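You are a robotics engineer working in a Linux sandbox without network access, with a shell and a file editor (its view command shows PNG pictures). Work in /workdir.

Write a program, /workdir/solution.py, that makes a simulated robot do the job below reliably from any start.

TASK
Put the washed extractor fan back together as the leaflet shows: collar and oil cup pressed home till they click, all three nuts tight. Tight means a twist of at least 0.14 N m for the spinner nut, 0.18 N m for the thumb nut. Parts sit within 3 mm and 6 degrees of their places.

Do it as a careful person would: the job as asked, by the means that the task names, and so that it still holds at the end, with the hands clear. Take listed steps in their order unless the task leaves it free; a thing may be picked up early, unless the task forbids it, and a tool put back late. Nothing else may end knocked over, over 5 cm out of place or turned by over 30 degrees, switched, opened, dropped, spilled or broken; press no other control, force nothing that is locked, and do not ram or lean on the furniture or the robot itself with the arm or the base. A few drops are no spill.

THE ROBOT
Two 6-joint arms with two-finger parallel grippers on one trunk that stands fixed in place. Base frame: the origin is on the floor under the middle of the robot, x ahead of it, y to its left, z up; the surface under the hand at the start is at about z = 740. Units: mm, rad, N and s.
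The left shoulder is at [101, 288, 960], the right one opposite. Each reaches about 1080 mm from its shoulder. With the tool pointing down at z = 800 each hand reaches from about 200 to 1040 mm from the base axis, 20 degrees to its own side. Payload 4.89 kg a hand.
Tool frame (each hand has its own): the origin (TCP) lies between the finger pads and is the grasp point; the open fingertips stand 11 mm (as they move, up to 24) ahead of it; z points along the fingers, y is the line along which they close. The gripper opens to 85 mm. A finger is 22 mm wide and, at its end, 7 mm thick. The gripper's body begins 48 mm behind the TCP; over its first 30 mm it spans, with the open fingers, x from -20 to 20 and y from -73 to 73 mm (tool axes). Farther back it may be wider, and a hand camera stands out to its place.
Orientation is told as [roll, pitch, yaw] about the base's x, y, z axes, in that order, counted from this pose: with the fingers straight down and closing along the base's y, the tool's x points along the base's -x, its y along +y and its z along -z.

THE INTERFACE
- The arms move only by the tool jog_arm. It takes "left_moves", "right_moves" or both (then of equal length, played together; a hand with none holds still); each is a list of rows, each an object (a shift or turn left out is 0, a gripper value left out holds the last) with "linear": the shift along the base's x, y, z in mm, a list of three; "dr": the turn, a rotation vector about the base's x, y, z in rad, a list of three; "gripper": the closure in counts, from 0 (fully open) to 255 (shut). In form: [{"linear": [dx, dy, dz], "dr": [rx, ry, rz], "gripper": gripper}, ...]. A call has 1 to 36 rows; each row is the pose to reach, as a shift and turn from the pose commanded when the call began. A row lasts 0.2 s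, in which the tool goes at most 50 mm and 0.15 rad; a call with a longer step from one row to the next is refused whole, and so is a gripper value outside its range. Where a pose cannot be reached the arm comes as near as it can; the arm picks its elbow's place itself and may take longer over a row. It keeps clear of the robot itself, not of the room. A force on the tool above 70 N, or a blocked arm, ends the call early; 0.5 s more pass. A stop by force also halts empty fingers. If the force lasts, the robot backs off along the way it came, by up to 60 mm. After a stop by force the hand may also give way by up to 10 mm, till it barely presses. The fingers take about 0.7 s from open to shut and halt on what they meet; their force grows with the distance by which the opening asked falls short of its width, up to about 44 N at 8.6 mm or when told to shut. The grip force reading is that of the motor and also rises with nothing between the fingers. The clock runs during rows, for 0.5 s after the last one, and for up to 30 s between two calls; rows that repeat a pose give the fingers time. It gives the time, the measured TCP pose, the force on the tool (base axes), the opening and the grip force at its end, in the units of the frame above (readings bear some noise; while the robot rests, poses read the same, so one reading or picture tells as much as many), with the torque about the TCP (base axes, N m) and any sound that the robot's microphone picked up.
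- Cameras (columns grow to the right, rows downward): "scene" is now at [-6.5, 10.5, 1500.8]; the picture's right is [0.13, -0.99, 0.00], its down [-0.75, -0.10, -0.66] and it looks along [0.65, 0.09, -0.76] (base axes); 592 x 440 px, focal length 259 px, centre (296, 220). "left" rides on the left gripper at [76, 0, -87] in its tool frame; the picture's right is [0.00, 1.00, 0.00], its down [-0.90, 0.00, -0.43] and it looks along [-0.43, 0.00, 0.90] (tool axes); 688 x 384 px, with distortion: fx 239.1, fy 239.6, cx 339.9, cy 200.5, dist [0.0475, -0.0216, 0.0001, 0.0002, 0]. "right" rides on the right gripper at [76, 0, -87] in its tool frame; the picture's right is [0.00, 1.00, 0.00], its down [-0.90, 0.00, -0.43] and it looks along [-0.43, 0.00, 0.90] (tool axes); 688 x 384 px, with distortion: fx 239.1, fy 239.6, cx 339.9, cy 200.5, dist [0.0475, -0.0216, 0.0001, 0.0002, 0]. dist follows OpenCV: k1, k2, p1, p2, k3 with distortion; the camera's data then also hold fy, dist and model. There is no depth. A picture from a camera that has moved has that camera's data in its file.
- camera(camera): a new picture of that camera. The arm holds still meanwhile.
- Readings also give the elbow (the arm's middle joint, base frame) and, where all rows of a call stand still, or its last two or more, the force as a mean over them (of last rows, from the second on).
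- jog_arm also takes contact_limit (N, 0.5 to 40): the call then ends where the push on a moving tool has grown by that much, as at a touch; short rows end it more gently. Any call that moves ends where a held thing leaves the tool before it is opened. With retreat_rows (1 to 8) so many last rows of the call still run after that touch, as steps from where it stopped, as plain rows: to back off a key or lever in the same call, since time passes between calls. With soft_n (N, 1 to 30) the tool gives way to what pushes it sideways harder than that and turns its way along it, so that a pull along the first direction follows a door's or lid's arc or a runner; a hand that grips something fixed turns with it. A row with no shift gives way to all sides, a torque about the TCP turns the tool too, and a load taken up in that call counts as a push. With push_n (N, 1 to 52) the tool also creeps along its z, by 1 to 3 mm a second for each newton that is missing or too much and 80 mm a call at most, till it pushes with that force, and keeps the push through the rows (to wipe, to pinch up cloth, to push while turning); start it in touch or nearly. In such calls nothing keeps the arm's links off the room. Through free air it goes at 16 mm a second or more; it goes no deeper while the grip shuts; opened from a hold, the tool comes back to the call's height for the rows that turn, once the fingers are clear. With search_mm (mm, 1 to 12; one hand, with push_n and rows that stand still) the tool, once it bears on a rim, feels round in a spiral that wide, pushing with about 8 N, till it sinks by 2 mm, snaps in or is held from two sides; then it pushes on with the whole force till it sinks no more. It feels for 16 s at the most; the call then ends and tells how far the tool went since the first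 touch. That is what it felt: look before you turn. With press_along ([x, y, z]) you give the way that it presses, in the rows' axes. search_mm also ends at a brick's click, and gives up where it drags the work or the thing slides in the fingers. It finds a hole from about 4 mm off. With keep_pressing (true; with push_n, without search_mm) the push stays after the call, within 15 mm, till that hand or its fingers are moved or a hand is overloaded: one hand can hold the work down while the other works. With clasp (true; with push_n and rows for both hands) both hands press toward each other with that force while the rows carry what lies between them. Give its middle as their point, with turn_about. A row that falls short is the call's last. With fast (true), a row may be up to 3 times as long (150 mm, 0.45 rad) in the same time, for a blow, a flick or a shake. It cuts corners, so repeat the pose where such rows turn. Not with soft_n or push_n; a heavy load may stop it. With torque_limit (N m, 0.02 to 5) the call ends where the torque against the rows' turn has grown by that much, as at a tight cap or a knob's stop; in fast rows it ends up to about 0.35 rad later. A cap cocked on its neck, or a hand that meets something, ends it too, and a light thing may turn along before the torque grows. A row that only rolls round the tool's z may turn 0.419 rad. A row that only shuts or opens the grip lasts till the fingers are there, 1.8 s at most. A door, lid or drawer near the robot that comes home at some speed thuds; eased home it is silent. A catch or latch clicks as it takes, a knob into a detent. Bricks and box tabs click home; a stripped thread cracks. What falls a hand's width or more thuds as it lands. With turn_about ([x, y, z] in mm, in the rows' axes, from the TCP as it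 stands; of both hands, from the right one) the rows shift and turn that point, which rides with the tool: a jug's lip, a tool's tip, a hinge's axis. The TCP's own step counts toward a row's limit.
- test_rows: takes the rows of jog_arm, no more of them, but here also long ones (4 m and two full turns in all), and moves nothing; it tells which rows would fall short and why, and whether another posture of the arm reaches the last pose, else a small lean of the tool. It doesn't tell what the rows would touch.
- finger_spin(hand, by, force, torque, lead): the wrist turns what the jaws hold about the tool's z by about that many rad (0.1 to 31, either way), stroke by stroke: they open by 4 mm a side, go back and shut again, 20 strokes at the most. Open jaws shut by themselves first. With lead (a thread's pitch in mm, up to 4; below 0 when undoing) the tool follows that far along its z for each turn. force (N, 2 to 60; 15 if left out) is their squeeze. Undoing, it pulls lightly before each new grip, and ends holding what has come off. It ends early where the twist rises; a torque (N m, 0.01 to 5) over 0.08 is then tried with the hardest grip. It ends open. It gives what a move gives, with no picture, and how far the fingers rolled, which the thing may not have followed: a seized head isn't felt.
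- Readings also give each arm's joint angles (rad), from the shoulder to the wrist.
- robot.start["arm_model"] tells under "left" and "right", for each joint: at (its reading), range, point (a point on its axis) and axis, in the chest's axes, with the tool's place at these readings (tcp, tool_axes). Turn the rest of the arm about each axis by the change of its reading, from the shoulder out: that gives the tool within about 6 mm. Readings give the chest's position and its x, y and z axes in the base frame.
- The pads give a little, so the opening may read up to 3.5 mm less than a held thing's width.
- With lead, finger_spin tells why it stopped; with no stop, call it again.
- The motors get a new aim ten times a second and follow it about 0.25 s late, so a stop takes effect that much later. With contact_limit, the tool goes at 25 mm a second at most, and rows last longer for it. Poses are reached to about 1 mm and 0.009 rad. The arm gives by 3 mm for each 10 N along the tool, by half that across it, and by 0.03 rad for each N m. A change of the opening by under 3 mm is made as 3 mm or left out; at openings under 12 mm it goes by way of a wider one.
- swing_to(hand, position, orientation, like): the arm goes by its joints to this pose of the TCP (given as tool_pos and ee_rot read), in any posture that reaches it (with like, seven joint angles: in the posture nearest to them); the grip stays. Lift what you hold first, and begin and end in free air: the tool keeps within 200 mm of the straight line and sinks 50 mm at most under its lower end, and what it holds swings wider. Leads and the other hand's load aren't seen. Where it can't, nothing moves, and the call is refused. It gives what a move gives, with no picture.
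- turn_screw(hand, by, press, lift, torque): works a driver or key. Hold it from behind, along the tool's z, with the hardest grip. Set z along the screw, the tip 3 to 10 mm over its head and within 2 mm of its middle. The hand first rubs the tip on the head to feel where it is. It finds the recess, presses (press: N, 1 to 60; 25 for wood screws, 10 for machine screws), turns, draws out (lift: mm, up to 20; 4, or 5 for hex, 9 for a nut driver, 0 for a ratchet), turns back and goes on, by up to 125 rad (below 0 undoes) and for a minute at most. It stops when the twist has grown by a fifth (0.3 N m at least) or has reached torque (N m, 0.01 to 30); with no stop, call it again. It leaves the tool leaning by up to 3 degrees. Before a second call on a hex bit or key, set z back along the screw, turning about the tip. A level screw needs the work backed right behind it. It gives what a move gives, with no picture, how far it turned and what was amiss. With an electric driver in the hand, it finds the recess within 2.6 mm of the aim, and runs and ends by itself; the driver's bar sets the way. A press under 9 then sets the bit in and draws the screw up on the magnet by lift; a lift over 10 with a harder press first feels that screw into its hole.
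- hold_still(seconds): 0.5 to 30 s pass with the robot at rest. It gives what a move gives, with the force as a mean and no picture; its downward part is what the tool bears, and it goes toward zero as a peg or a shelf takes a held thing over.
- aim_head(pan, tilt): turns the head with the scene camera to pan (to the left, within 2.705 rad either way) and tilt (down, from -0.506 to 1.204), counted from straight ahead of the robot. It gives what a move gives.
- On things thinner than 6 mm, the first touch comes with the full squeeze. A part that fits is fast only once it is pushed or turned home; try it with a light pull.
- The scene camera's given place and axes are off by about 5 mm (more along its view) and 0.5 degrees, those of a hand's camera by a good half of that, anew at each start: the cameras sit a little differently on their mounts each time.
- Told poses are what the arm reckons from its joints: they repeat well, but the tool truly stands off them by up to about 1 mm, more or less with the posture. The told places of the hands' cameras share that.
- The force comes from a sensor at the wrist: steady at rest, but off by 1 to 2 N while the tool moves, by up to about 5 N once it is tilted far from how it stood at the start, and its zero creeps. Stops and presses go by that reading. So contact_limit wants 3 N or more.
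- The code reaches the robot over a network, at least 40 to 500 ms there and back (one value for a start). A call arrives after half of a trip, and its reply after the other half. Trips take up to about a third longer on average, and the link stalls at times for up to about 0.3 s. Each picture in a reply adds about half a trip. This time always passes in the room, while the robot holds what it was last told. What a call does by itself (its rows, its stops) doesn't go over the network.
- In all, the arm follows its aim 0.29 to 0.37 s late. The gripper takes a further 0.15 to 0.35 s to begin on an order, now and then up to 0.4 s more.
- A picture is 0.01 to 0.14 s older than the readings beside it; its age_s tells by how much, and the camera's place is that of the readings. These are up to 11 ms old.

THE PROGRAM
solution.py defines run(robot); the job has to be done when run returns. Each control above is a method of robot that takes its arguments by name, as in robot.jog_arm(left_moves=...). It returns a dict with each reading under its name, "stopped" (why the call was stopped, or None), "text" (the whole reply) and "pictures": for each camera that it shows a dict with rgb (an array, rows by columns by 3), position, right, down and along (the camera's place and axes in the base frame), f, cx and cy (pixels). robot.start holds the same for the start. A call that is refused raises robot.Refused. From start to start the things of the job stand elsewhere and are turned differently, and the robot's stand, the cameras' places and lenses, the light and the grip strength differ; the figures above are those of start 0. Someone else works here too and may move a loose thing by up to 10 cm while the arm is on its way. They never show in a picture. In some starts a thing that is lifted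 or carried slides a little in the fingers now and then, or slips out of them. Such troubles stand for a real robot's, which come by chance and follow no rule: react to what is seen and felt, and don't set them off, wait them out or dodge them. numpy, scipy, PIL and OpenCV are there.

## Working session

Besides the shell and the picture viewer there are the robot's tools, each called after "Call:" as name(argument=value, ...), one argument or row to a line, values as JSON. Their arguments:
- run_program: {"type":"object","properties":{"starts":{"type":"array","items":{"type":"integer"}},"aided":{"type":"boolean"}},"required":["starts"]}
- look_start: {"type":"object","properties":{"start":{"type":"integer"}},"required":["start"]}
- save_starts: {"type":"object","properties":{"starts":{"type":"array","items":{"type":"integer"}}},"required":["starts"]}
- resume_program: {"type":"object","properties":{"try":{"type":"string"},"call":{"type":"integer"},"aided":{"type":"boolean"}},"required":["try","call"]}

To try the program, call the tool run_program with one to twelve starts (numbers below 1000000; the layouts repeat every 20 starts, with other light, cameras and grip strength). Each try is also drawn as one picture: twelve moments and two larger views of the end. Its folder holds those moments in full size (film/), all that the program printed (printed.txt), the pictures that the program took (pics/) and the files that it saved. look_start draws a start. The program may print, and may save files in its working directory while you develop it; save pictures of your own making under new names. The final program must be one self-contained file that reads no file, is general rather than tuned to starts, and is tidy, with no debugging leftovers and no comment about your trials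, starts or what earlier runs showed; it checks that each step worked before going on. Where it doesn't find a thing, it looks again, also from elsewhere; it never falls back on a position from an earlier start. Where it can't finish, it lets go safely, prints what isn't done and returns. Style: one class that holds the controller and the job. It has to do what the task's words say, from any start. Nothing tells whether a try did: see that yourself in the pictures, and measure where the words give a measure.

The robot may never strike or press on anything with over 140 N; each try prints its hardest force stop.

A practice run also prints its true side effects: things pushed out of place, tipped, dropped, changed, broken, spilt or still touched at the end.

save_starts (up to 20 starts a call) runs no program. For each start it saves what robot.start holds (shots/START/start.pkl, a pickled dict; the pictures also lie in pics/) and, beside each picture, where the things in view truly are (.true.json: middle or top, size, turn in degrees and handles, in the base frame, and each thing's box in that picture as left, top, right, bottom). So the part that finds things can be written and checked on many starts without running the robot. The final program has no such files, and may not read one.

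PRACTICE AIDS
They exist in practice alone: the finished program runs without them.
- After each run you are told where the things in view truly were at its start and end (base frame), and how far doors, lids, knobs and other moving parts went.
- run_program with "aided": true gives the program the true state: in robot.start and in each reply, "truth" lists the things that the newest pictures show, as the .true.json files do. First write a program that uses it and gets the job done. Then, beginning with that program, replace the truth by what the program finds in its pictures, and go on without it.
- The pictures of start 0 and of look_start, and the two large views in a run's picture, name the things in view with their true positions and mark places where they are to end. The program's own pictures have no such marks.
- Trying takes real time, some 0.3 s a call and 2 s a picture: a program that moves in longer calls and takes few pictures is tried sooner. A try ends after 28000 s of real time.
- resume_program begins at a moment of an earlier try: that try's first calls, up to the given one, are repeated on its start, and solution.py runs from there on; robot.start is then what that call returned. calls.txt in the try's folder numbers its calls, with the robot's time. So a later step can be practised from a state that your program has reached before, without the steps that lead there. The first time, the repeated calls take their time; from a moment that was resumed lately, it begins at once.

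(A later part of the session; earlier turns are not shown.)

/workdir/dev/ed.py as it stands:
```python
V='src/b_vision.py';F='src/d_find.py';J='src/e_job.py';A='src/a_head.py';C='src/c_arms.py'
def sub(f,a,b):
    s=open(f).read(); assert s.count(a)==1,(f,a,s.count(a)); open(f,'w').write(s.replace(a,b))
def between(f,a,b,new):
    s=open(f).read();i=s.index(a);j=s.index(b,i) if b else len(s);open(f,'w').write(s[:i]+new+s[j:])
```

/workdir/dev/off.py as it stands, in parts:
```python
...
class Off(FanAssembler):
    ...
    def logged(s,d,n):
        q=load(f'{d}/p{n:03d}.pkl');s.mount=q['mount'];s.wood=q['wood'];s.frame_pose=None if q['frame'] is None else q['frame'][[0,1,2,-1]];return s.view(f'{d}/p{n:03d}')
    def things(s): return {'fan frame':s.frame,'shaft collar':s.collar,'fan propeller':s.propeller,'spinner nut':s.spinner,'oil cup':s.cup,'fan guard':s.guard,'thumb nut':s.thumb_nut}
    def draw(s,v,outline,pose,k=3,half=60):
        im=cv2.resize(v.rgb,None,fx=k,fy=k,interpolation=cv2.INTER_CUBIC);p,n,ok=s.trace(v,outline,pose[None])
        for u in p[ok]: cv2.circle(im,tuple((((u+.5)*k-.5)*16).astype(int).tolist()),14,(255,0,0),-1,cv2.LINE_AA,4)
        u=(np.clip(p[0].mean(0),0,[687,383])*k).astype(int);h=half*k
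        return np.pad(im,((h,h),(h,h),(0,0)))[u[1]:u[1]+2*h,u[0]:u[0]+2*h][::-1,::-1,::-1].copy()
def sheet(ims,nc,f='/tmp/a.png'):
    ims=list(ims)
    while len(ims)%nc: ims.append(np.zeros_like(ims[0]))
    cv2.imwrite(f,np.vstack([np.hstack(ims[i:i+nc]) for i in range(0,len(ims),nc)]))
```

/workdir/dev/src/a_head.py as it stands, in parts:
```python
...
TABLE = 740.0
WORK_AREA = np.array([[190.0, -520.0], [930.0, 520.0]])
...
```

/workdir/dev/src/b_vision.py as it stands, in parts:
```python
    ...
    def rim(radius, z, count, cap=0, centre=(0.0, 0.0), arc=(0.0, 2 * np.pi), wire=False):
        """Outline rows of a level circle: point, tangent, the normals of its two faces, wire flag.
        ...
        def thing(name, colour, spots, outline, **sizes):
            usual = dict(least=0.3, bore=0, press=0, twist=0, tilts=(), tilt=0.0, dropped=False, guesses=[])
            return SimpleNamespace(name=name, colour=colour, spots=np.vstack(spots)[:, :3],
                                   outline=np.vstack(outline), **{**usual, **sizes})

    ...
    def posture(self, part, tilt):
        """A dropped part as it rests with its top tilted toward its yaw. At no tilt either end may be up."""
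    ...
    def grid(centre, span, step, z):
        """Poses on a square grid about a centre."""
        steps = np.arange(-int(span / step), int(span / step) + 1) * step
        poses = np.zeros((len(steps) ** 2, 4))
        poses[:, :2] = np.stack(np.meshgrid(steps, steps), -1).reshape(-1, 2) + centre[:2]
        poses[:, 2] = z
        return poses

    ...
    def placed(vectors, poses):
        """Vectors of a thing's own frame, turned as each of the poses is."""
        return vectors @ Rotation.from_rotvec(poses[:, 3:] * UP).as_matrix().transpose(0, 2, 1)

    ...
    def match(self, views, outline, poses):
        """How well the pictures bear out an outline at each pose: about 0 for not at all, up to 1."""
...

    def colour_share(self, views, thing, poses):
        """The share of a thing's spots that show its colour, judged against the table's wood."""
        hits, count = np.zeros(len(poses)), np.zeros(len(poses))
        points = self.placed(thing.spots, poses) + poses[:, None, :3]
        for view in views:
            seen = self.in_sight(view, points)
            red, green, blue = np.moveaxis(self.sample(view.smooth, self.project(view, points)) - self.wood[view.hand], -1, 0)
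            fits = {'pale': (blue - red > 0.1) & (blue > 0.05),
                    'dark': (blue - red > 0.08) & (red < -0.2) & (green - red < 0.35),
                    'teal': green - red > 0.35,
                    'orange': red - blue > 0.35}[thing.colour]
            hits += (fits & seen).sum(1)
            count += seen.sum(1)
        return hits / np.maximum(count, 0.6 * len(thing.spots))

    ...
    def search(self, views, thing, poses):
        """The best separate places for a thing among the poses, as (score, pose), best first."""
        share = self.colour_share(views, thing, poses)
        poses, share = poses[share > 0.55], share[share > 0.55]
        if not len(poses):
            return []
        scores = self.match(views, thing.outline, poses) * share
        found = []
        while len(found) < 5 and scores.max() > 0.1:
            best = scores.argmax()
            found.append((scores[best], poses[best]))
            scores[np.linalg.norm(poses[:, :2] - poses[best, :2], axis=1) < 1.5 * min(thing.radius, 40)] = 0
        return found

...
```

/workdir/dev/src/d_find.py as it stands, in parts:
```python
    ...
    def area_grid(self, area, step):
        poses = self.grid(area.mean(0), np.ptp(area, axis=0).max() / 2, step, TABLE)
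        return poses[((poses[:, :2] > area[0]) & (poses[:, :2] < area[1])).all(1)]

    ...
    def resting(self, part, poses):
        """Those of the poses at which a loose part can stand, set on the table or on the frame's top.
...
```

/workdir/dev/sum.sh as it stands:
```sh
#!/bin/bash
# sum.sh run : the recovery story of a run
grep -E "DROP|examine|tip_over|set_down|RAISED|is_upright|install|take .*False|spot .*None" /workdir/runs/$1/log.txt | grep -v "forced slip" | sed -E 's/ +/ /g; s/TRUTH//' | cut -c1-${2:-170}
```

Call:
run_program(
  starts=[3,7,19,12],
  aided=true,
)

```text
start 3: the program ran to its end; ended at 2152 s after 1140 calls; force stops 0; side effects: none; picture: runs/025_start3/film.png
truly, at the start (base frame, mm): fan frame middle [635.0, 54.0, 785.0], turned -80.0 degrees; fan propeller middle [603.0, -262.0, 756.0], turned -29.0 degrees; fan guard middle [751.0, 409.0, 774.0], turned 74.0 degrees; shaft collar middle [428.0, 38.0, 746.0], turned -123.0 degrees; spinner nut middle [429.0, -258.0, 753.0], turned -85.0 degrees; oil cup middle [422.0, 107.0, 755.0], turned -148.0 degrees; thumb nut middle [327.0, 113.0, 750.0], turned 16.0 degrees; thumb nut middle [390.0, 281.0, 750.0], turned 69.0 degrees; brass nut middle [587.0, 560.0, 749.0], turned -90.0 degrees; brass nut middle [507.0, 560.0, 749.0], turned -90.0 degrees; chestnut dish middle [512.0, -440.0, 758.0], turned -50.0 degrees; lotus root dish middle [597.0, -440.0, 758.0], turned -170.0 degrees; leaflet middle [891.0, -13.0, 873.0], turned -87.0 degrees; prawn dish middle [682.0, -440.0, 758.0], turned 70.0 degrees; cross bar middle [547.0, 630.0, 748.0], turned 0.0 degrees
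truly, at the end (base frame, mm): fan frame middle [634.0, 53.0, 785.0], turned -80.0 degrees; fan propeller middle [636.0, 55.0, 802.0], turned -29.0 degrees; fan guard middle [751.0, 409.0, 774.0], turned 74.0 degrees; spinner nut middle [272.0, -240.0, 753.0], turned -85.0 degrees; oil cup middle [422.0, 107.0, 755.0], turned -148.0 degrees; thumb nut middle [327.0, 113.0, 750.0], turned 16.0 degrees; thumb nut middle [390.0, 281.0, 750.0], turned 69.0 degrees; omelette dish middle [512.0, -525.0, 758.0], turned 110.0 degrees; brass nut middle [507.0, 560.0, 749.0], turned -90.0 degrees; chestnut dish middle [512.0, -440.0, 758.0], turned -50.0 degrees; fish cake dish middle [512.0, -610.0, 758.0], turned 30.0 degrees; roe dish middle [597.0, -525.0, 758.0], turned -130.0 degrees; brass nut middle [587.0, 560.0, 749.0], turned -90.0 degrees; lotus root dish middle [597.0, -440.0, 758.0], turned -170.0 degrees; bean dish middle [597.0, -610.0, 758.0], turned -90.0 degrees; cross bar middle [547.0, 630.0, 748.0], turned 0.0 degrees
EVENT 112 249.4 thud None [431.8, -253.1, 868.5]
DROP spinner nut 0.01 [ 433. -253.  869.] [([272.0, -240.0, 753.0], 0)]
Mishap: forced slip.
Mishap: the spinner nut could not be picked up.
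Mishap: the spinner nut could not be picked up.
Mishap: the spinner nut could not be picked up.
Mishap: the spinner nut could not be picked up.
Stopped: the spinner nut could not be put on. Not done: spinner nut, oil cup, guard, thumb nut, thumb nut

start 7: the program ran to its end; ended at 571 s after 301 calls; force stops 0; side effects: none; picture: runs/025_start7/film.png
truly, at the start (base frame, mm): fan frame middle [604.0, 42.0, 785.0], turned -89.0 degrees; fan propeller middle [654.0, -240.0, 756.0], turned 171.0 degrees; fan guard middle [517.0, 310.0, 774.0], turned -110.0 degrees; shaft collar middle [391.0, -190.0, 746.0], turned 15.0 degrees; spinner nut middle [535.0, -167.0, 753.0], turned 88.0 degrees; oil cup middle [418.0, -23.0, 755.0], turned 87.0 degrees; thumb nut middle [442.0, -104.0, 750.0], turned 30.0 degrees; thumb nut middle [564.0, -109.0, 750.0], turned -163.0 degrees; lotus root dish middle [597.0, -440.0, 758.0], turned -170.0 degrees; chestnut dish middle [512.0, -440.0, 758.0], turned -50.0 degrees; prawn dish middle [682.0, -440.0, 758.0], turned 70.0 degrees; leaflet middle [881.0, -7.0, 873.0], turned -93.0 degrees; roe dish middle [597.0, -525.0, 758.0], turned -130.0 degrees; omelette dish middle [512.0, -525.0, 758.0], turned 110.0 degrees; pea dish middle [682.0, -525.0, 758.0], turned -10.0 degrees; brass nut middle [587.0, 560.0, 749.0], turned -90.0 degrees
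truly, at the end (base frame, mm): fan frame middle [604.0, 42.0, 785.0], turned -89.0 degrees; fan propeller middle [603.0, 40.0, 802.0], turned 170.0 degrees; fan guard middle [517.0, 310.0, 774.0], turned -110.0 degrees; spinner nut middle [390.0, -160.0, 753.0], turned 90.0 degrees; oil cup middle [418.0, -23.0, 755.0], turned 87.0 degrees; thumb nut middle [442.0, -104.0, 750.0], turned 30.0 degrees; thumb nut middle [564.0, -109.0, 750.0], turned -163.0 degrees; omelette dish middle [512.0, -525.0, 758.0], turned 110.0 degrees; brass nut middle [507.0, 560.0, 749.0], turned -90.0 degrees; chestnut dish middle [512.0, -440.0, 758.0], turned -50.0 degrees; fish cake dish middle [512.0, -610.0, 758.0], turned 30.0 degrees; roe dish middle [597.0, -525.0, 758.0], turned -130.0 degrees; brass nut middle [587.0, 560.0, 749.0], turned -90.0 degrees; lotus root dish middle [598.0, -443.0, 758.0], turned -170.0 degrees; cross bar middle [547.0, 630.0, 748.0], turned 0.0 degrees; bean dish middle [597.0, -610.0, 758.0], turned -90.0 degrees
EVENT 60 138.3 None stopped in row 6 (right hand): the held thing left the tool; the commanded pose  [604.3, 43.5, 809.7]
EVENT 110 226.1 thud None [538.4, -155.7, 868.6]
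DROP spinner nut 0.05 [ 538. -157.  869.] [([390.0, -160.0, 753.0], 0)]
Mishap: forced slip.
Mishap: the fingers missed the spinner nut.
Mishap: the fingers missed the spinner nut.
Mishap: the fingers missed the spinner nut.
Mishap: the fingers missed the spinner nut.
Stopped: the spinner nut could not be put on. Not done: spinner nut, oil cup, guard, thumb nut, thumb nut

start 19: the program ran to its end; ended at 1987 s after 758 calls; force stops 0; side effects: none; picture: runs/025_start19/film.png
truly, at the start (base frame, mm): fan frame middle [449.0, -139.0, 785.0], turned 171.0 degrees; fan propeller middle [741.0, -334.0, 756.0], turned -90.0 degrees; fan guard middle [623.0, 184.0, 774.0], turned 173.0 degrees; shaft collar middle [634.0, -266.0, 746.0], turned 111.0 degrees; spinner nut middle [522.0, -410.0, 753.0], turned -155.0 degrees; oil cup middle [746.0, -184.0, 755.0], turned -82.0 degrees; thumb nut middle [471.0, 65.0, 750.0], turned -137.0 degrees; thumb nut middle [729.0, -110.0, 750.0], turned 149.0 degrees; chestnut dish middle [562.0, -590.0, 758.0], turned -50.0 degrees; lotus root dish middle [647.0, -590.0, 758.0], turned -170.0 degrees; omelette dish middle [562.0, -675.0, 758.0], turned 110.0 degrees; prawn dish middle [732.0, -590.0, 758.0], turned 70.0 degrees
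truly, at the end (base frame, mm): fan frame middle [446.0, -140.0, 785.0], turned 170.0 degrees; fan propeller middle [449.0, -140.0, 802.0], turned -83.0 degrees; fan guard middle [446.0, -140.0, 834.0], turned 171.0 degrees; spinner nut middle [446.0, -140.0, 831.0], turned 146.0 degrees; oil cup middle [375.0, -39.0, 815.0], turned -107.0 degrees; thumb nut middle [550.0, -66.0, 815.0], turned 93.0 degrees; thumb nut middle [342.0, -213.0, 815.0], turned -84.0 degrees; radish round middle [472.0, 596.0, 757.0], turned -90.0 degrees; chestnut dish middle [562.0, -590.0, 758.0], turned -50.0 degrees; cross bar middle [597.0, 480.0, 748.0], turned 0.0 degrees; brass nut middle [557.0, 410.0, 749.0], turned -90.0 degrees; small cutting board middle [472.0, 670.0, 743.0], turned -90.0 degrees; omelette dish middle [562.0, -675.0, 758.0], turned 110.0 degrees; lotus root dish middle [647.0, -590.0, 758.0], turned -170.0 degrees; press tub middle [597.0, 670.0, 799.0], turned -90.0 degrees; brass nut middle [637.0, 410.0, 749.0], turned -90.0 degrees
EVENT 82 188.7 None stopped in row 4 (right hand): the held thing left the tool; the commanded pose  [739.0, -332.9, 881.1]
Mishap: stopped in row 4 (right hand): the held thing left the tool; the commanded pose is now the measured one.
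EVENT 112 241.6 thud stopped in row 5 (right hand): the held thing left the tool; the commanded pose  [584.3, -333.1, 882.4]
Mishap: stopped in row 5 (right hand): the held thing left the tool; the commanded pose is now the measured one.
DROP spinner nut 0.01 [ 520. -409.  868.] [([432.0, -414.0, 752.0], 180)]
Mishap: forced slip.
EVENT 303 765.2 thud None [736.9, -180.2, 890.1]
DROP oil cup 0.03 [ 736. -181.  891.] [([658.0, -141.0, 755.0], 90)]
Mishap: forced slip.
EVENT 443 1036.2 thud None [464.6, 47.1, 906.2]
DROP thumb nut 0.06 [464.  46. 906.] [([402.0, 193.0, 750.0], 0), ([729.0, -110.0, 750.0], 0)]
Mishap: forced slip.
EVENT 610 1530.4 thud None [404.7, 191.1, 905.3]
DROP thumb nut 0.01 [404. 191. 905.] [([342.0, 28.0, 750.0], 180), ([342.0, -213.0, 815.0], 0)]
Mishap: forced slip.

start 12: the program ran to its end; ended at 841 s after 454 calls; force stops 0; side effects: none; picture: runs/025_start12/film.png
truly, at the start (base frame, mm): fan frame middle [634.0, -3.0, 785.0], turned 6.0 degrees; fan propeller middle [681.0, -272.0, 756.0], turned -126.0 degrees; fan guard middle [658.0, 240.0, 774.0], turned -178.0 degrees; shaft collar middle [378.0, -81.0, 746.0], turned -178.0 degrees; spinner nut middle [429.0, -120.0, 753.0], turned -78.0 degrees; oil cup middle [427.0, -280.0, 755.0], turned -34.0 degrees; thumb nut middle [371.0, 259.0, 750.0], turned -94.0 degrees; thumb nut middle [325.0, 144.0, 750.0], turned 56.0 degrees; brass nut middle [587.0, 460.0, 749.0], turned -90.0 degrees; brass nut middle [507.0, 460.0, 749.0], turned -90.0 degrees; cross bar middle [547.0, 530.0, 748.0], turned 0.0 degrees; leaflet middle [899.0, -149.0, 873.0], turned -90.0 degrees
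truly, at the end (base frame, mm): fan frame middle [634.0, -3.0, 785.0], turned 6.0 degrees; fan propeller middle [636.0, -5.0, 802.0], turned -126.0 degrees; fan guard middle [659.0, 241.0, 774.0], turned -178.0 degrees; spinner nut middle [530.0, -205.0, 752.0], turned 117.0 degrees; oil cup middle [427.0, -280.0, 755.0], turned -34.0 degrees; thumb nut middle [371.0, 259.0, 750.0], turned -94.0 degrees; thumb nut middle [325.0, 144.0, 750.0], turned 56.0 degrees; chestnut dish middle [512.0, -540.0, 758.0], turned -50.0 degrees; brass nut middle [507.0, 460.0, 749.0], turned -90.0 degrees; cross bar middle [547.0, 530.0, 748.0], turned 0.0 degrees; omelette dish middle [512.0, -625.0, 758.0], turned 110.0 degrees; lotus root dish middle [597.0, -540.0, 758.0], turned -170.0 degrees; brass nut middle [587.0, 460.0, 749.0], turned -90.0 degrees; radish round middle [422.0, 646.0, 757.0], turned -90.0 degrees; roe dish middle [597.0, -625.0, 758.0], turned -130.0 degrees; fish cake dish middle [512.0, -710.0, 758.0], turned 30.0 degrees
EVENT 114 240.1 thud None [449.6, -107.7, 868.6]
DROP spinner nut 0.10 [ 449. -107.  869.] [([348.0, -125.0, 757.0], 90)]
Mishap: forced slip.
Mishap: the fingers missed the spinner nut.
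Mishap: the fingers missed the spinner nut.
Mishap: the fingers missed the spinner nut.
Mishap: the fingers missed the spinner nut.
Stopped: the spinner nut could not be put on. Not done: spinner nut, oil cup, guard, thumb nut, thumb nut
```

```bash
cd /workdir/dev; for s in 3 7 12; do echo == $s; sed -n '/DROP spinner/,$p' ../runs/025_start$s/log.txt | grep -v -E "measure_frame|contact_limit|seen_on|recover|grip_plan" | sed -E 's/ +/ /g' | cut -c1-190 | head -$([ $s = 12 ] && echo 22 || echo 11); done; echo == 19; ./sum.sh 025_start19 130; sed -n '/^7[89] /p;/^8[0-2] /p;/^11[0-2] /p' ../runs/025_start19/all.txt | cut -c1-170
```

```text
== 3
DROP spinner nut [([272.0, -240.0, 753.0], 0)]
 #114 p28 line_up (spinner nut [634.6 53. 818. 280.6]) RAISED forced slip
 #139 p35 t292 spot l (spinner nut) -> (spinner nut None) TRUTH [([272.0, -240.0, 753.0], 0)]
 #150 p39 t316 list_guesses r () -> None spinner nut[[800.0, 175.0], [805.0, 80.0], [835.0, 55.0], [692.0, 505.0], [928.0, -512.0]]
 #167 p44 t351 examine l (spinner nut) -> (spinner nut [799. 169.4 740. 180. ]) 
 #167 p44 t351 spot l (spinner nut) -> (spinner nut [799. 169.4 740. 180. ]) TRUTH [([272.0, -240.0, 753.0], 0)]
 #171 p45 t360 refine l (view spinner nut) -> [799. 167.1 740. 180. ] s 0.32 fr 0.44 in [ 0.4 -2.2 -67.5] err [527. 407.1 0. ] yaw 85.0 tilt 0
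 #172 p45 t362 take l (spinner nut) -> False 
 #188 p50 t389 examine l (spinner nut) -> (spinner nut [804.2 81.6 740. 185. ]) 
 #188 p50 t389 spot l (spinner nut) -> (spinner nut [804.2 81.6 740. 185. ]) TRUTH [([272.0, -240.0, 753.0], 0)]
 #192 p51 t399 refine l (view spinner nut) -> [809.8 88.7 740. 185. ] s 0.24 fr 0.73 in [ 6.4 7.2 -69. ] err [537.8 328.7 0. ] yaw -90.0 tilt 0
== 7
DROP spinner nut [([390.0, -160.0, 753.0], 0)]
 #112 p28 line_up (spinner nut [604.3 41.8 818. 271.1]) RAISED forced slip
 #140 p36 t271 examine l (spinner nut) -> (spinner nut [ 559.1 -105.7 740. 285. ]) 
 #140 p36 t271 spot l (spinner nut) -> (spinner nut [ 559.1 -105.7 740. 285. ]) TRUTH [([390.0, -160.0, 753.0], 0)]
 #144 p37 t282 refine l (view spinner nut) -> None 
 #144 p37 t282 take l (spinner nut) -> False 
 #157 p41 t303 spot l (spinner nut) -> (spinner nut None) TRUTH [([390.0, -160.0, 753.0], 0)]
 #173 p46 t333 examine r (spinner nut) -> (spinner nut [ 602.5 -439.4 740. 0. ]) 
 #173 p46 t333 spot r (spinner nut) -> (spinner nut [ 602.5 -439.4 740. 0. ]) TRUTH [([390.0, -160.0, 753.0], 0)]
 #177 p47 t343 refine r (view spinner nut) -> [ 607.5 -443.5 740. 0. ] s 0.34 fr 0.00 in [ 4.9 -4. -60.5] err [ 217.5 -283.5 0. ] yaw -90.0 tilt 0
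 #179 p48 t346 refine r (view spinner nut) -> [ 614.3 -438.4 740. 0. ] s 0.38 fr 0.00 in [ 6.2 5.6 -29.7] err [ 224.3 -278.4 0. ] yaw -90.0 tilt 0
== 12
DROP spinner nut [([348.0, -125.0, 757.0], 90)]
 #116 p30 line_up (spinner nut [634. -1.5 818. 5.9]) RAISED forced slip
 #140 p38 t277 examine r (spinner nut) -> (spinner nut [ 347.8 -124.6 740. 260. ]) 
 #140 p38 t277 spot r (spinner nut) -> (spinner nut [ 347.8 -124.6 740. 260. ]) TRUTH [([348.0, -125.0, 757.0], 90)]
 #144 p39 t288 refine r (view spinner nut) -> [ 347.8 -124.4 740. 260. ] s 0.59 fr 0.00 in [ 1.1 -0. -67.5] err [-0.2 0.6 2. ] yaw -88.0 tilt 90
 #146 p40 t292 refine r (view spinner nut) -> [ 347.7 -124.3 740. 260. ] s 0.51 fr 0.00 in [ -0.1 -0.3 -33.9] err [-0.3 0.7 2. ] yaw -88.0 tilt 90
 #148 p40 t296 take r (spinner nut) -> True 
 #148 p40 t296 free_spot r (spinner nut) -> [ 532.5 -210. 740. 0. ] 
 #157 p40 t321 tip_over r (spinner nut) -> None 
 #165 p43 t332 refine r (view spinner nut) -> [ 540.6 -107.7 800. 0. ] s 0.30 fr 0.63 in [ -87.6 53.1 -109.5] err [10.6 97.3 60. ] yaw 63.0 tilt 180
 #165 p43 t332 spot r (spinner nut) -> (spinner nut [ 540.6 -107.7 800. 0. ]) TRUTH [([530.0, -205.0, 752.0], 180)]
 #169 p44 t341 refine r (view spinner nut) -> None 
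 #169 p44 t341 take r (spinner nut) -> False 
 #181 p48 t360 refine r (view spinner nut) -> None 
 #181 p48 t360 spot r (spinner nut) -> (spinner nut None) TRUTH [([530.0, -205.0, 752.0], 180)]
 #192 p52 t381 list_guesses r () -> None spinner nut[[818.0, 38.0], [528.0, 60.0], [538.0, -15.0], [540.0, -55.0], [542.0, -80.0]]
 #208 p57 t413 examine l (spinner nut) -> (spinner nut [815.2 37.5 740. 175. ]) 
 #208 p57 t413 spot l (spinner nut) -> (spinner nut [815.2 37.5 740. 175. ]) TRUTH [([530.0, -205.0, 752.0], 180)]
 #212 p58 t422 refine l (view spinner nut) -> [820.5 35.7 740. 175. ] s 0.32 fr 0.56 in [ 5.8 -1.4 -67.2] err [290.5 240.7 0. ] yaw 58.0 tilt 180
 #213 p58 t425 take l (spinner nut) -> False 
 #227 p63 t447 examine l (spinner nut) -> (spinner nut [823.6 37.6 740. 175. ]) 
 #227 p63 t447 spot l (spinner nut) -> (spinner nut [823.6 37.6 740. 175. ]) TRUTH [([530.0, -205.0, 752.0], 180)]
== 19
 #65 p16 t158 install r (collar) -> None 
 #82 p20 line_up (propeller [ 448. -140.4 786. 170.7]) RAISED stopped in row 4 (right hand): the held thing left the tool; the com
 #112 p27 line_up (propeller [ 448. -140. 786. 170.7]) RAISED stopped in row 5 (right hand): the held thing left the tool; the com
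 #152 p36 t316 install r (propeller) -> None 
DROP spinner nut [([432.0, -414.0, 752.0], 180)]
 #202 p49 t398 examine r (spinner nut) -> (spinner nut [ 432.8 -414.9 740. 15. ]) 
 #208 p51 t411 is_upright r (view spinner nut) -> False 
 #218 p51 t438 tip_over r (spinner nut) -> None 
 #231 p56 t459 examine r (spinner nut) -> (spinner nut [ 410.1 -338.2 740. 110. ]) 
 #247 p58 t499 tip_over r (spinner nut) -> None 
 #260 p63 t521 examine r (spinner nut) -> (spinner nut [ 408.1 -330.1 740. 105. ]) 
 #266 p65 t534 is_upright r (view spinner nut) -> True 
 #284 p68 t732 install r (spinner nut) -> None 
DROP oil cup [([658.0, -141.0, 755.0], 90)]
 #329 p81 t807 examine r (oil cup) -> (oil cup [ 656.5 -141.6 740. 150. ]) 
 #346 p83 t850 tip_over r (oil cup) -> None 
 #359 p88 t871 examine r (oil cup) -> (oil cup [ 394.4 -326.9 740. 345. ]) 
 #365 p90 t884 is_upright r (view oil cup) -> True 
 #384 p92 t924 install r (oil cup) -> None 
 #421 p101 t1000 install r (guard) -> None 
DROP thumb nut [([402.0, 193.0, 750.0], 0), ([729.0, -110.0, 750.0], 0)]
 #472 p113 t1078 spot r (thumb nut) -> (thumb nut None)  [([402.0, 193.0, 750.0], 0), ([729.0, -110.0, 750.0], 0)]
 #486 p118 t1102 examine r (thumb nut) -> (thumb nut [ 726.2 -111.2 740. 145. ]) 
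 #503 p120 t1146 tip_over r (thumb nut) -> None 
 #516 p125 t1168 examine r (thumb nut) -> (thumb nut [ 385. -311.2 740. 295. ]) 
 #534 p127 t1218 tip_over r (thumb nut) -> None 
 #547 p132 t1239 examine r (thumb nut) -> (thumb nut [ 384.4 -313.1 740. 95. ]) 
 #553 p134 t1252 is_upright r (view thumb nut) -> True 
 #567 p135 t1444 install r (thumb nut) -> None 
 #597 p144 t1505 examine l (thumb nut) -> (thumb nut [401.3 192.5 740. 200. ]) 
 #603 p146 t1518 is_upright l (view thumb nut) -> True 
DROP thumb nut [([342.0, 28.0, 750.0], 180), ([342.0, -213.0, 815.0], 0)]
 #642 p154 t1582 spot r (thumb nut) -> (thumb nut None)  [([342.0, 28.0, 750.0], 180), ([342.0, -213.0, 815.0], 0)]
 #676 p165 t1656 examine l (thumb nut) -> (thumb nut [340. 26.2 740. 290. ]) 
 #682 p167 t1670 is_upright l (view thumb nut) -> False 
 #692 p167 t1698 tip_over l (thumb nut) -> None 
 #705 p172 t1720 examine l (thumb nut) -> (thumb nut [430. 47.5 740. 250. ]) 
 #721 p174 t1760 tip_over l (thumb nut) -> None 
 #734 p179 t1782 examine l (thumb nut) -> (thumb nut [431.2 53.8 740. 80. ]) 
 #740 p181 t1795 is_upright l (view thumb nut) -> True 
 #755 p182 t1977 install l (thumb nut) -> None 
79 jog_arm {}  [ 0.3 -0.1  0.7] 184.1 right [738.4, -332.9, 783.4] [-0.005, -0.002, 0.0] [0.4, -0.4, 0.4] [0.03, 0.04, 0.01] 58.5 [-0.068, 0.705, 0.0, 1.587, 2.293, 1.576
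80 jog_arm {}  [] 186.6 right [738.4, -332.9, 783.5] [0.0, -0.004, 0.0] [0.0, -0.2, 0.2] [0.02, 0.01, 0.0] 40.0 [-0.07, 0.705, 0.0, 1.587, 2.295, 1.571, -0.068] None None
82 jog_arm {}  [ 0.   0.  98.3] 188.7 right [739.0, -332.9, 881.1] [0.0, 0.005, 0.0] [0.0, -0.4, 0.2] [0.03, -0.01, 0.0] 22.9 [-0.07, 0.576, 0.0, 1.51, 2.08, 1.571, -0.07
111 jog_arm {}  [ 0.   0.  99.4] 239.6 right [738.2, -332.7, 882.7] [-0.002, 0.0, 0.0] [0.2, -0.3, -0.9] [0.02, 0.01, -0.01] 40.0 [-0.068, 0.569, 0.0, 1.517, 2.087, 1.573
112 jog_arm {}  [-289.2    0.2   -0.4] 241.6 right [584.3, -333.1, 882.4] [0.002, -0.002, 0.0] [0.4, -0.2, -0.1] [0.0, 0.06, 0.0] 0.0 [-0.091, 0.26, 0.0, 1.991, 2.253, 1.
```

```bash
cd /workdir/dev; python - <<'E'
from ed import *
sub(V,'''    def colour_share(self, views, thing, poses):
        """The share of a thing's spots that show its colour, judged against the table's wood."""
        hits, count = np.zeros(len(poses)), np.zeros(len(poses))
        points = self.placed(thing.spots, poses) + poses[:, None, :3]
''','''    def colour_share(self, views, thing, poses, spots=None):
        """The share of a thing's spots that show its colour, judged against the table's wood."""
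        spots = thing.spots if spots is None else spots
        hits, count = np.zeros(len(poses)), np.zeros(len(poses))
        points = self.placed(spots, poses) + poses[:, None, :3]
''')
sub(V,"0.6 * len(thing.spots))","0.6 * len(spots))")
sub(V,'''        scores = self.match(views, thing.outline, poses) * share
''','''        if thing.radius < 20:
            around = self.rim(thing.radius + 10, thing.height / 2, 12)[:, :3]
            share *= 1 - 0.6 * self.colour_share(views, thing, poses, around)
        scores = self.match(views, thing.outline, poses) * share
''')
E
cat > t21.py <<'E'
from off import *
import re,collections
from multiprocessing import Pool
def one(d):
  o=Off();T=o.things();N={p.name:n for n,p in T.items()};out=[]
  L=open(d+'/log.txt').read()
  jobs=[(m[2],[int(m[1])],'spot') for m in re.finditer(r'p(\d+) t\d+ spot \w \((spinner nut|oil cup|thumb nut|collar)\)',L)][:14]
  jobs+=[(p,[1,2,3,4],'over') for p in ('spinner nut','oil cup','thumb nut','collar')]
  for name,ns,kind in jobs:
    part=T[N[name]];vs=[o.logged(d,n) for n in ns]
    if kind=='over': o.logged(d,10);vs=vs
    tr=[t for v in vs for t in v.truth if t['name']==N[name] or (part.colour=='dark' and t['name'] in('thumb nut','shaft collar'))]
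    own=[t for t in tr if t['name']==N[name]]
    for sh,tag in [(part,'up')]+([(o.posture(part,0.),'drop')] if part.tilts else []):
      G=o.grid(vs[0].tcp,120,1.25,TABLE) if kind=='spot' else o.area_grid(WORK_AREA,2.5)
      f=o.search(vs,sh,o.resting(part,G))
      for s,p in f:
        near=[t for t in tr if np.hypot(*(t['centre'][:2]-p[:2]))<14]
        if near and near[0]['name']!=N[name]: continue
        cls='false' if not near else 'true' if near[0]['tilt']<10 else 'toppled'
        out.append((name,kind,tag,cls,s,d[-11:],ns[0],p[:3].round().tolist()))
  return out
Off.first_views=[];Off.first_places=[]
ds=sorted(glob.glob('../runs/018_*')+glob.glob('../runs/02[245]_*'))
R=collections.defaultdict(list)
for out in Pool(4).map(one,ds):
    for r in out: R[r[:4]].append(r[4:])
for k in sorted(R):
    v=sorted(R[k]);s=np.array([x[0] for x in v]);print(k,len(v),np.percentile(s,[0,10,50,90,100]),(v[-1] if k[3]=='false' else v[0])[1:])
E
nproc; time python t21.py
```

```text
2
('collar', 'over', 'up', 'false') 34 [0.16 0.17 0.25 0.29 0.31] ('/025_start7', 1, [508.0, -510.0, 740.0])
('collar', 'over', 'up', 'true') 17 [0.52 0.52 0.55 0.62 0.63] ('/025_start3', 1, [428.0, 38.0, 740.0])
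('collar', 'spot', 'up', 'false') 56 [0.1  0.1  0.12 0.18 0.2 ] ('/022_start2', 53, [810.0, -128.0, 740.0])
('collar', 'spot', 'up', 'true') 37 [0.62 0.65 0.68 0.7  0.71] ('/022_start2', 20, [736.0, -9.0, 740.0])
('oil cup', 'over', 'drop', 'false') 20 [0.14 0.15 0.18 0.23 0.31] ('/018_start6', 1, [768.0, -515.0, 740.0])
('oil cup', 'over', 'drop', 'true') 17 [0.52 0.57 0.59 0.68 0.68] ('/018_start9', 1, [585.0, -228.0, 740.0])
('oil cup', 'over', 'up', 'false') 20 [0.13 0.14 0.2  0.23 0.35] ('/018_start6', 1, [768.0, -515.0, 740.0])
('oil cup', 'over', 'up', 'true') 17 [0.46 0.5  0.55 0.64 0.65] ('/018_start9', 1, [585.0, -228.0, 740.0])
('oil cup', 'spot', 'drop', 'toppled') 2 [0.44 0.44 0.47 0.49 0.5 ] ('/024_start3', 73, [397.0, 254.0, 740.0])
('oil cup', 'spot', 'drop', 'true') 17 [0.44 0.55 0.65 0.67 0.71] ('/018_start8', 67, [696.0, -228.0, 740.0])
('oil cup', 'spot', 'up', 'toppled') 2 [0.41 0.42 0.45 0.47 0.48] ('/024_start3', 73, [399.0, 254.0, 740.0])
('oil cup', 'spot', 'up', 'true') 17 [0.53 0.6  0.66 0.69 0.7 ] ('/018_start8', 67, [696.0, -228.0, 740.0])
('spinner nut', 'over', 'drop', 'false') 68 [0.18 0.19 0.23 0.46 0.5 ] ('/018_start7', 1, [595.0, -445.0, 740.0])
('spinner nut', 'over', 'drop', 'true') 17 [0.34 0.51 0.57 0.68 0.69] ('/018_start8', 1, [492.0, -332.0, 740.0])
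('spinner nut', 'over', 'up', 'false') 68 [0.18 0.19 0.23 0.46 0.5 ] ('/022_start7', 1, [595.0, -445.0, 740.0])
('spinner nut', 'over', 'up', 'true') 17 [0.34 0.5  0.56 0.69 0.7 ] ('/018_start8', 1, [492.0, -332.0, 740.0])
('spinner nut', 'spot', 'drop', 'false') 175 [0.1  0.12 0.19 0.26 0.6 ] ('/025_start7', 66, [603.0, -438.0, 740.0])
('spinner nut', 'spot', 'drop', 'toppled') 8 [0.35 0.43 0.65 0.71 0.74] ('/022_start7', 56, [512.0, -158.0, 740.0])
('spinner nut', 'spot', 'drop', 'true') 22 [0.42 0.52 0.63 0.74 0.75] ('/018_start8', 58, [496.0, -336.0, 740.0])
('spinner nut', 'spot', 'up', 'false') 175 [0.1  0.12 0.19 0.26 0.6 ] ('/025_start7', 66, [603.0, -438.0, 740.0])
('spinner nut', 'spot', 'up', 'toppled') 8 [0.35 0.43 0.65 0.71 0.73] ('/022_start7', 56, [512.0, -158.0, 740.0])
('spinner nut', 'spot', 'up', 'true') 22 [0.44 0.52 0.64 0.74 0.76] ('/018_start8', 58, [496.0, -336.0, 740.0])
('thumb nut', 'over', 'drop', 'false') 34 [0.17 0.19 0.24 0.27 0.29] ('/024_start3', 1, [495.0, -425.0, 740.0])
('thumb nut', 'over', 'drop', 'true') 34 [0.5  0.53 0.6  0.65 0.68] ('/025_start3', 1, [388.0, 278.0, 740.0])
('thumb nut', 'over', 'up', 'false') 34 [0.16 0.17 0.24 0.28 0.31] ('/024_start3', 1, [495.0, -425.0, 740.0])
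('thumb nut', 'over', 'up', 'true') 34 [0.43 0.47 0.52 0.56 0.59] ('/018_start9', 1, [578.0, 10.0, 740.0])
('thumb nut', 'spot', 'drop', 'false') 37 [0.1  0.11 0.15 0.26 0.3 ] ('/018_start8', 100, [845.0, -19.0, 740.0])
('thumb nut', 'spot', 'drop', 'toppled') 14 [0.44 0.5  0.53 0.65 0.66] ('/022_start3', 109, [446.0, 109.0, 740.0])
('thumb nut', 'spot', 'drop', 'true') 43 [0.2  0.21 0.56 0.62 0.64] ('/024_start7', 115, [464.0, 12.0, 740.0])
('thumb nut', 'spot', 'up', 'false') 50 [0.11 0.11 0.15 0.2  0.29] ('/018_start8', 100, [845.0, -19.0, 740.0])
('thumb nut', 'spot', 'up', 'toppled') 14 [0.34 0.45 0.51 0.56 0.59] ('/022_start3', 109, [446.0, 110.0, 740.0])
('thumb nut', 'spot', 'up', 'true') 43 [0.17 0.2  0.5  0.55 0.56] ('/024_start7', 97, [467.0, 9.0, 740.0])
real	3m0.787s
user	5m46.991s
sys	0m9.314s
```

```bash
cd /workdir/dev; python - <<'E'
from off import *
o=Off();ims=[]
for d,n,p in (('025_start7',66,(603,-438)),('025_start7',47,(607.5,-443.5)),('025_start7',48,(614,-438)),('018_start7',2,(595,-445)),('018_start7',4,(595,-445)),('018_start8',58,(496,-336)),('018_start8',2,(492,-332)),('018_start8',4,(492,-332)),('022_start7',56,(512,-158)),('024_start7',115,(464,12)),('024_start7',97,(467,9)),('018_start8',100,(845,-19))):
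    v=o.logged('../runs/'+d,n);ims.append(o.draw(v,o.spinner.outline[::3],np.r_[p,TABLE,0],k=3,half=40))
sheet(ims,6)
E
```

```text
(no output)
```

View /tmp/a.png

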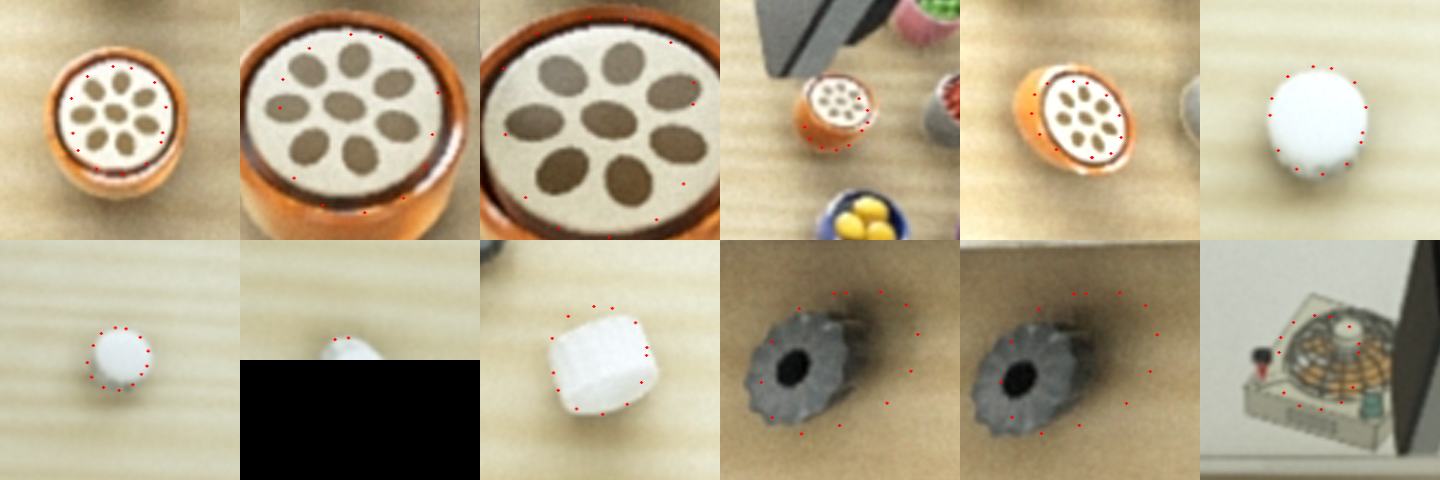

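```bash
cd /workdir/dev; cat > t22.py <<'E'
from off import *
import re,collections
o=Off();R=collections.defaultdict(list)
o.spinner.spots=np.vstack([o.rim(7.,24.,10),o.rim(11.,23.,14)])[:,:3]
def best(vs,c):
    G=o.grid(np.array(c,float),7,1.25,TABLE);sh=o.colour_share(vs,o.spinner,G);m=o.match(vs,o.spinner.outline,G)
    b=(sh*m).argmax();return sh[b],m[b],(m*sh*(sh>.85)).max()
for d in sorted(glob.glob('../runs/01[68]_*')+glob.glob('../runs/02[245]_*')):
  L=open(d+'/log.txt').read()
  jobs=[([int(m[1])],'spot') for m in re.finditer(r'p(\d+) t\d+ spot .*spinner nut',L)][:20]+[([1,2,3,4],'over')]
  for ns,kind in jobs:
    vs=[o.logged(d,n) for n in ns]
    if kind=='over': o.logged(d,10)
    for name in ('spinner nut','lotus root dish'):
      tr=[t for v in vs for t in v.truth if t['name']==name]
      if tr and (kind=='over' or np.hypot(*(tr[0]['centre'][:2]-vs[0].tcp[:2]))<120):
        R[name,kind,tr[0]['tilt']>10].append((*best(vs,tr[0]['centre']),d[-11:],ns[0]))
for k in sorted(R):
    v=np.array([r[:3] for r in R[k]]);print(k,len(v),*np.percentile(v,[0,10,50,100],axis=0).T,min(R[k])[3:])
E
python t22.py
```

```text
('lotus root dish', 'over', False) 23 [0.51 0.53 0.76 0.86] [0.29 0.34 0.43 0.5 ] [0.   0.   0.   0.37] ('/016_start4', 1)
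('lotus root dish', 'spot', False) 4 [0.54 0.55 0.58 0.62] [0.55 0.57 0.6  0.62] [0. 0. 0. 0.] ('/025_start7', 66)
('spinner nut', 'over', False) 23 [1. 1. 1. 1.] [0.47 0.54 0.66 0.76] [0.47 0.54 0.66 0.76] ('/016_start5', 1)
('spinner nut', 'spot', False) 29 [1. 1. 1. 1.] [0.64 0.66 0.71 0.76] [0.64 0.66 0.71 0.76] ('/018_start8', 58)
('spinner nut', 'spot', True) 8 [1. 1. 1. 1.] [0.45 0.46 0.73 0.75] [0.45 0.46 0.73 0.75] ('/022_start7', 56)
```

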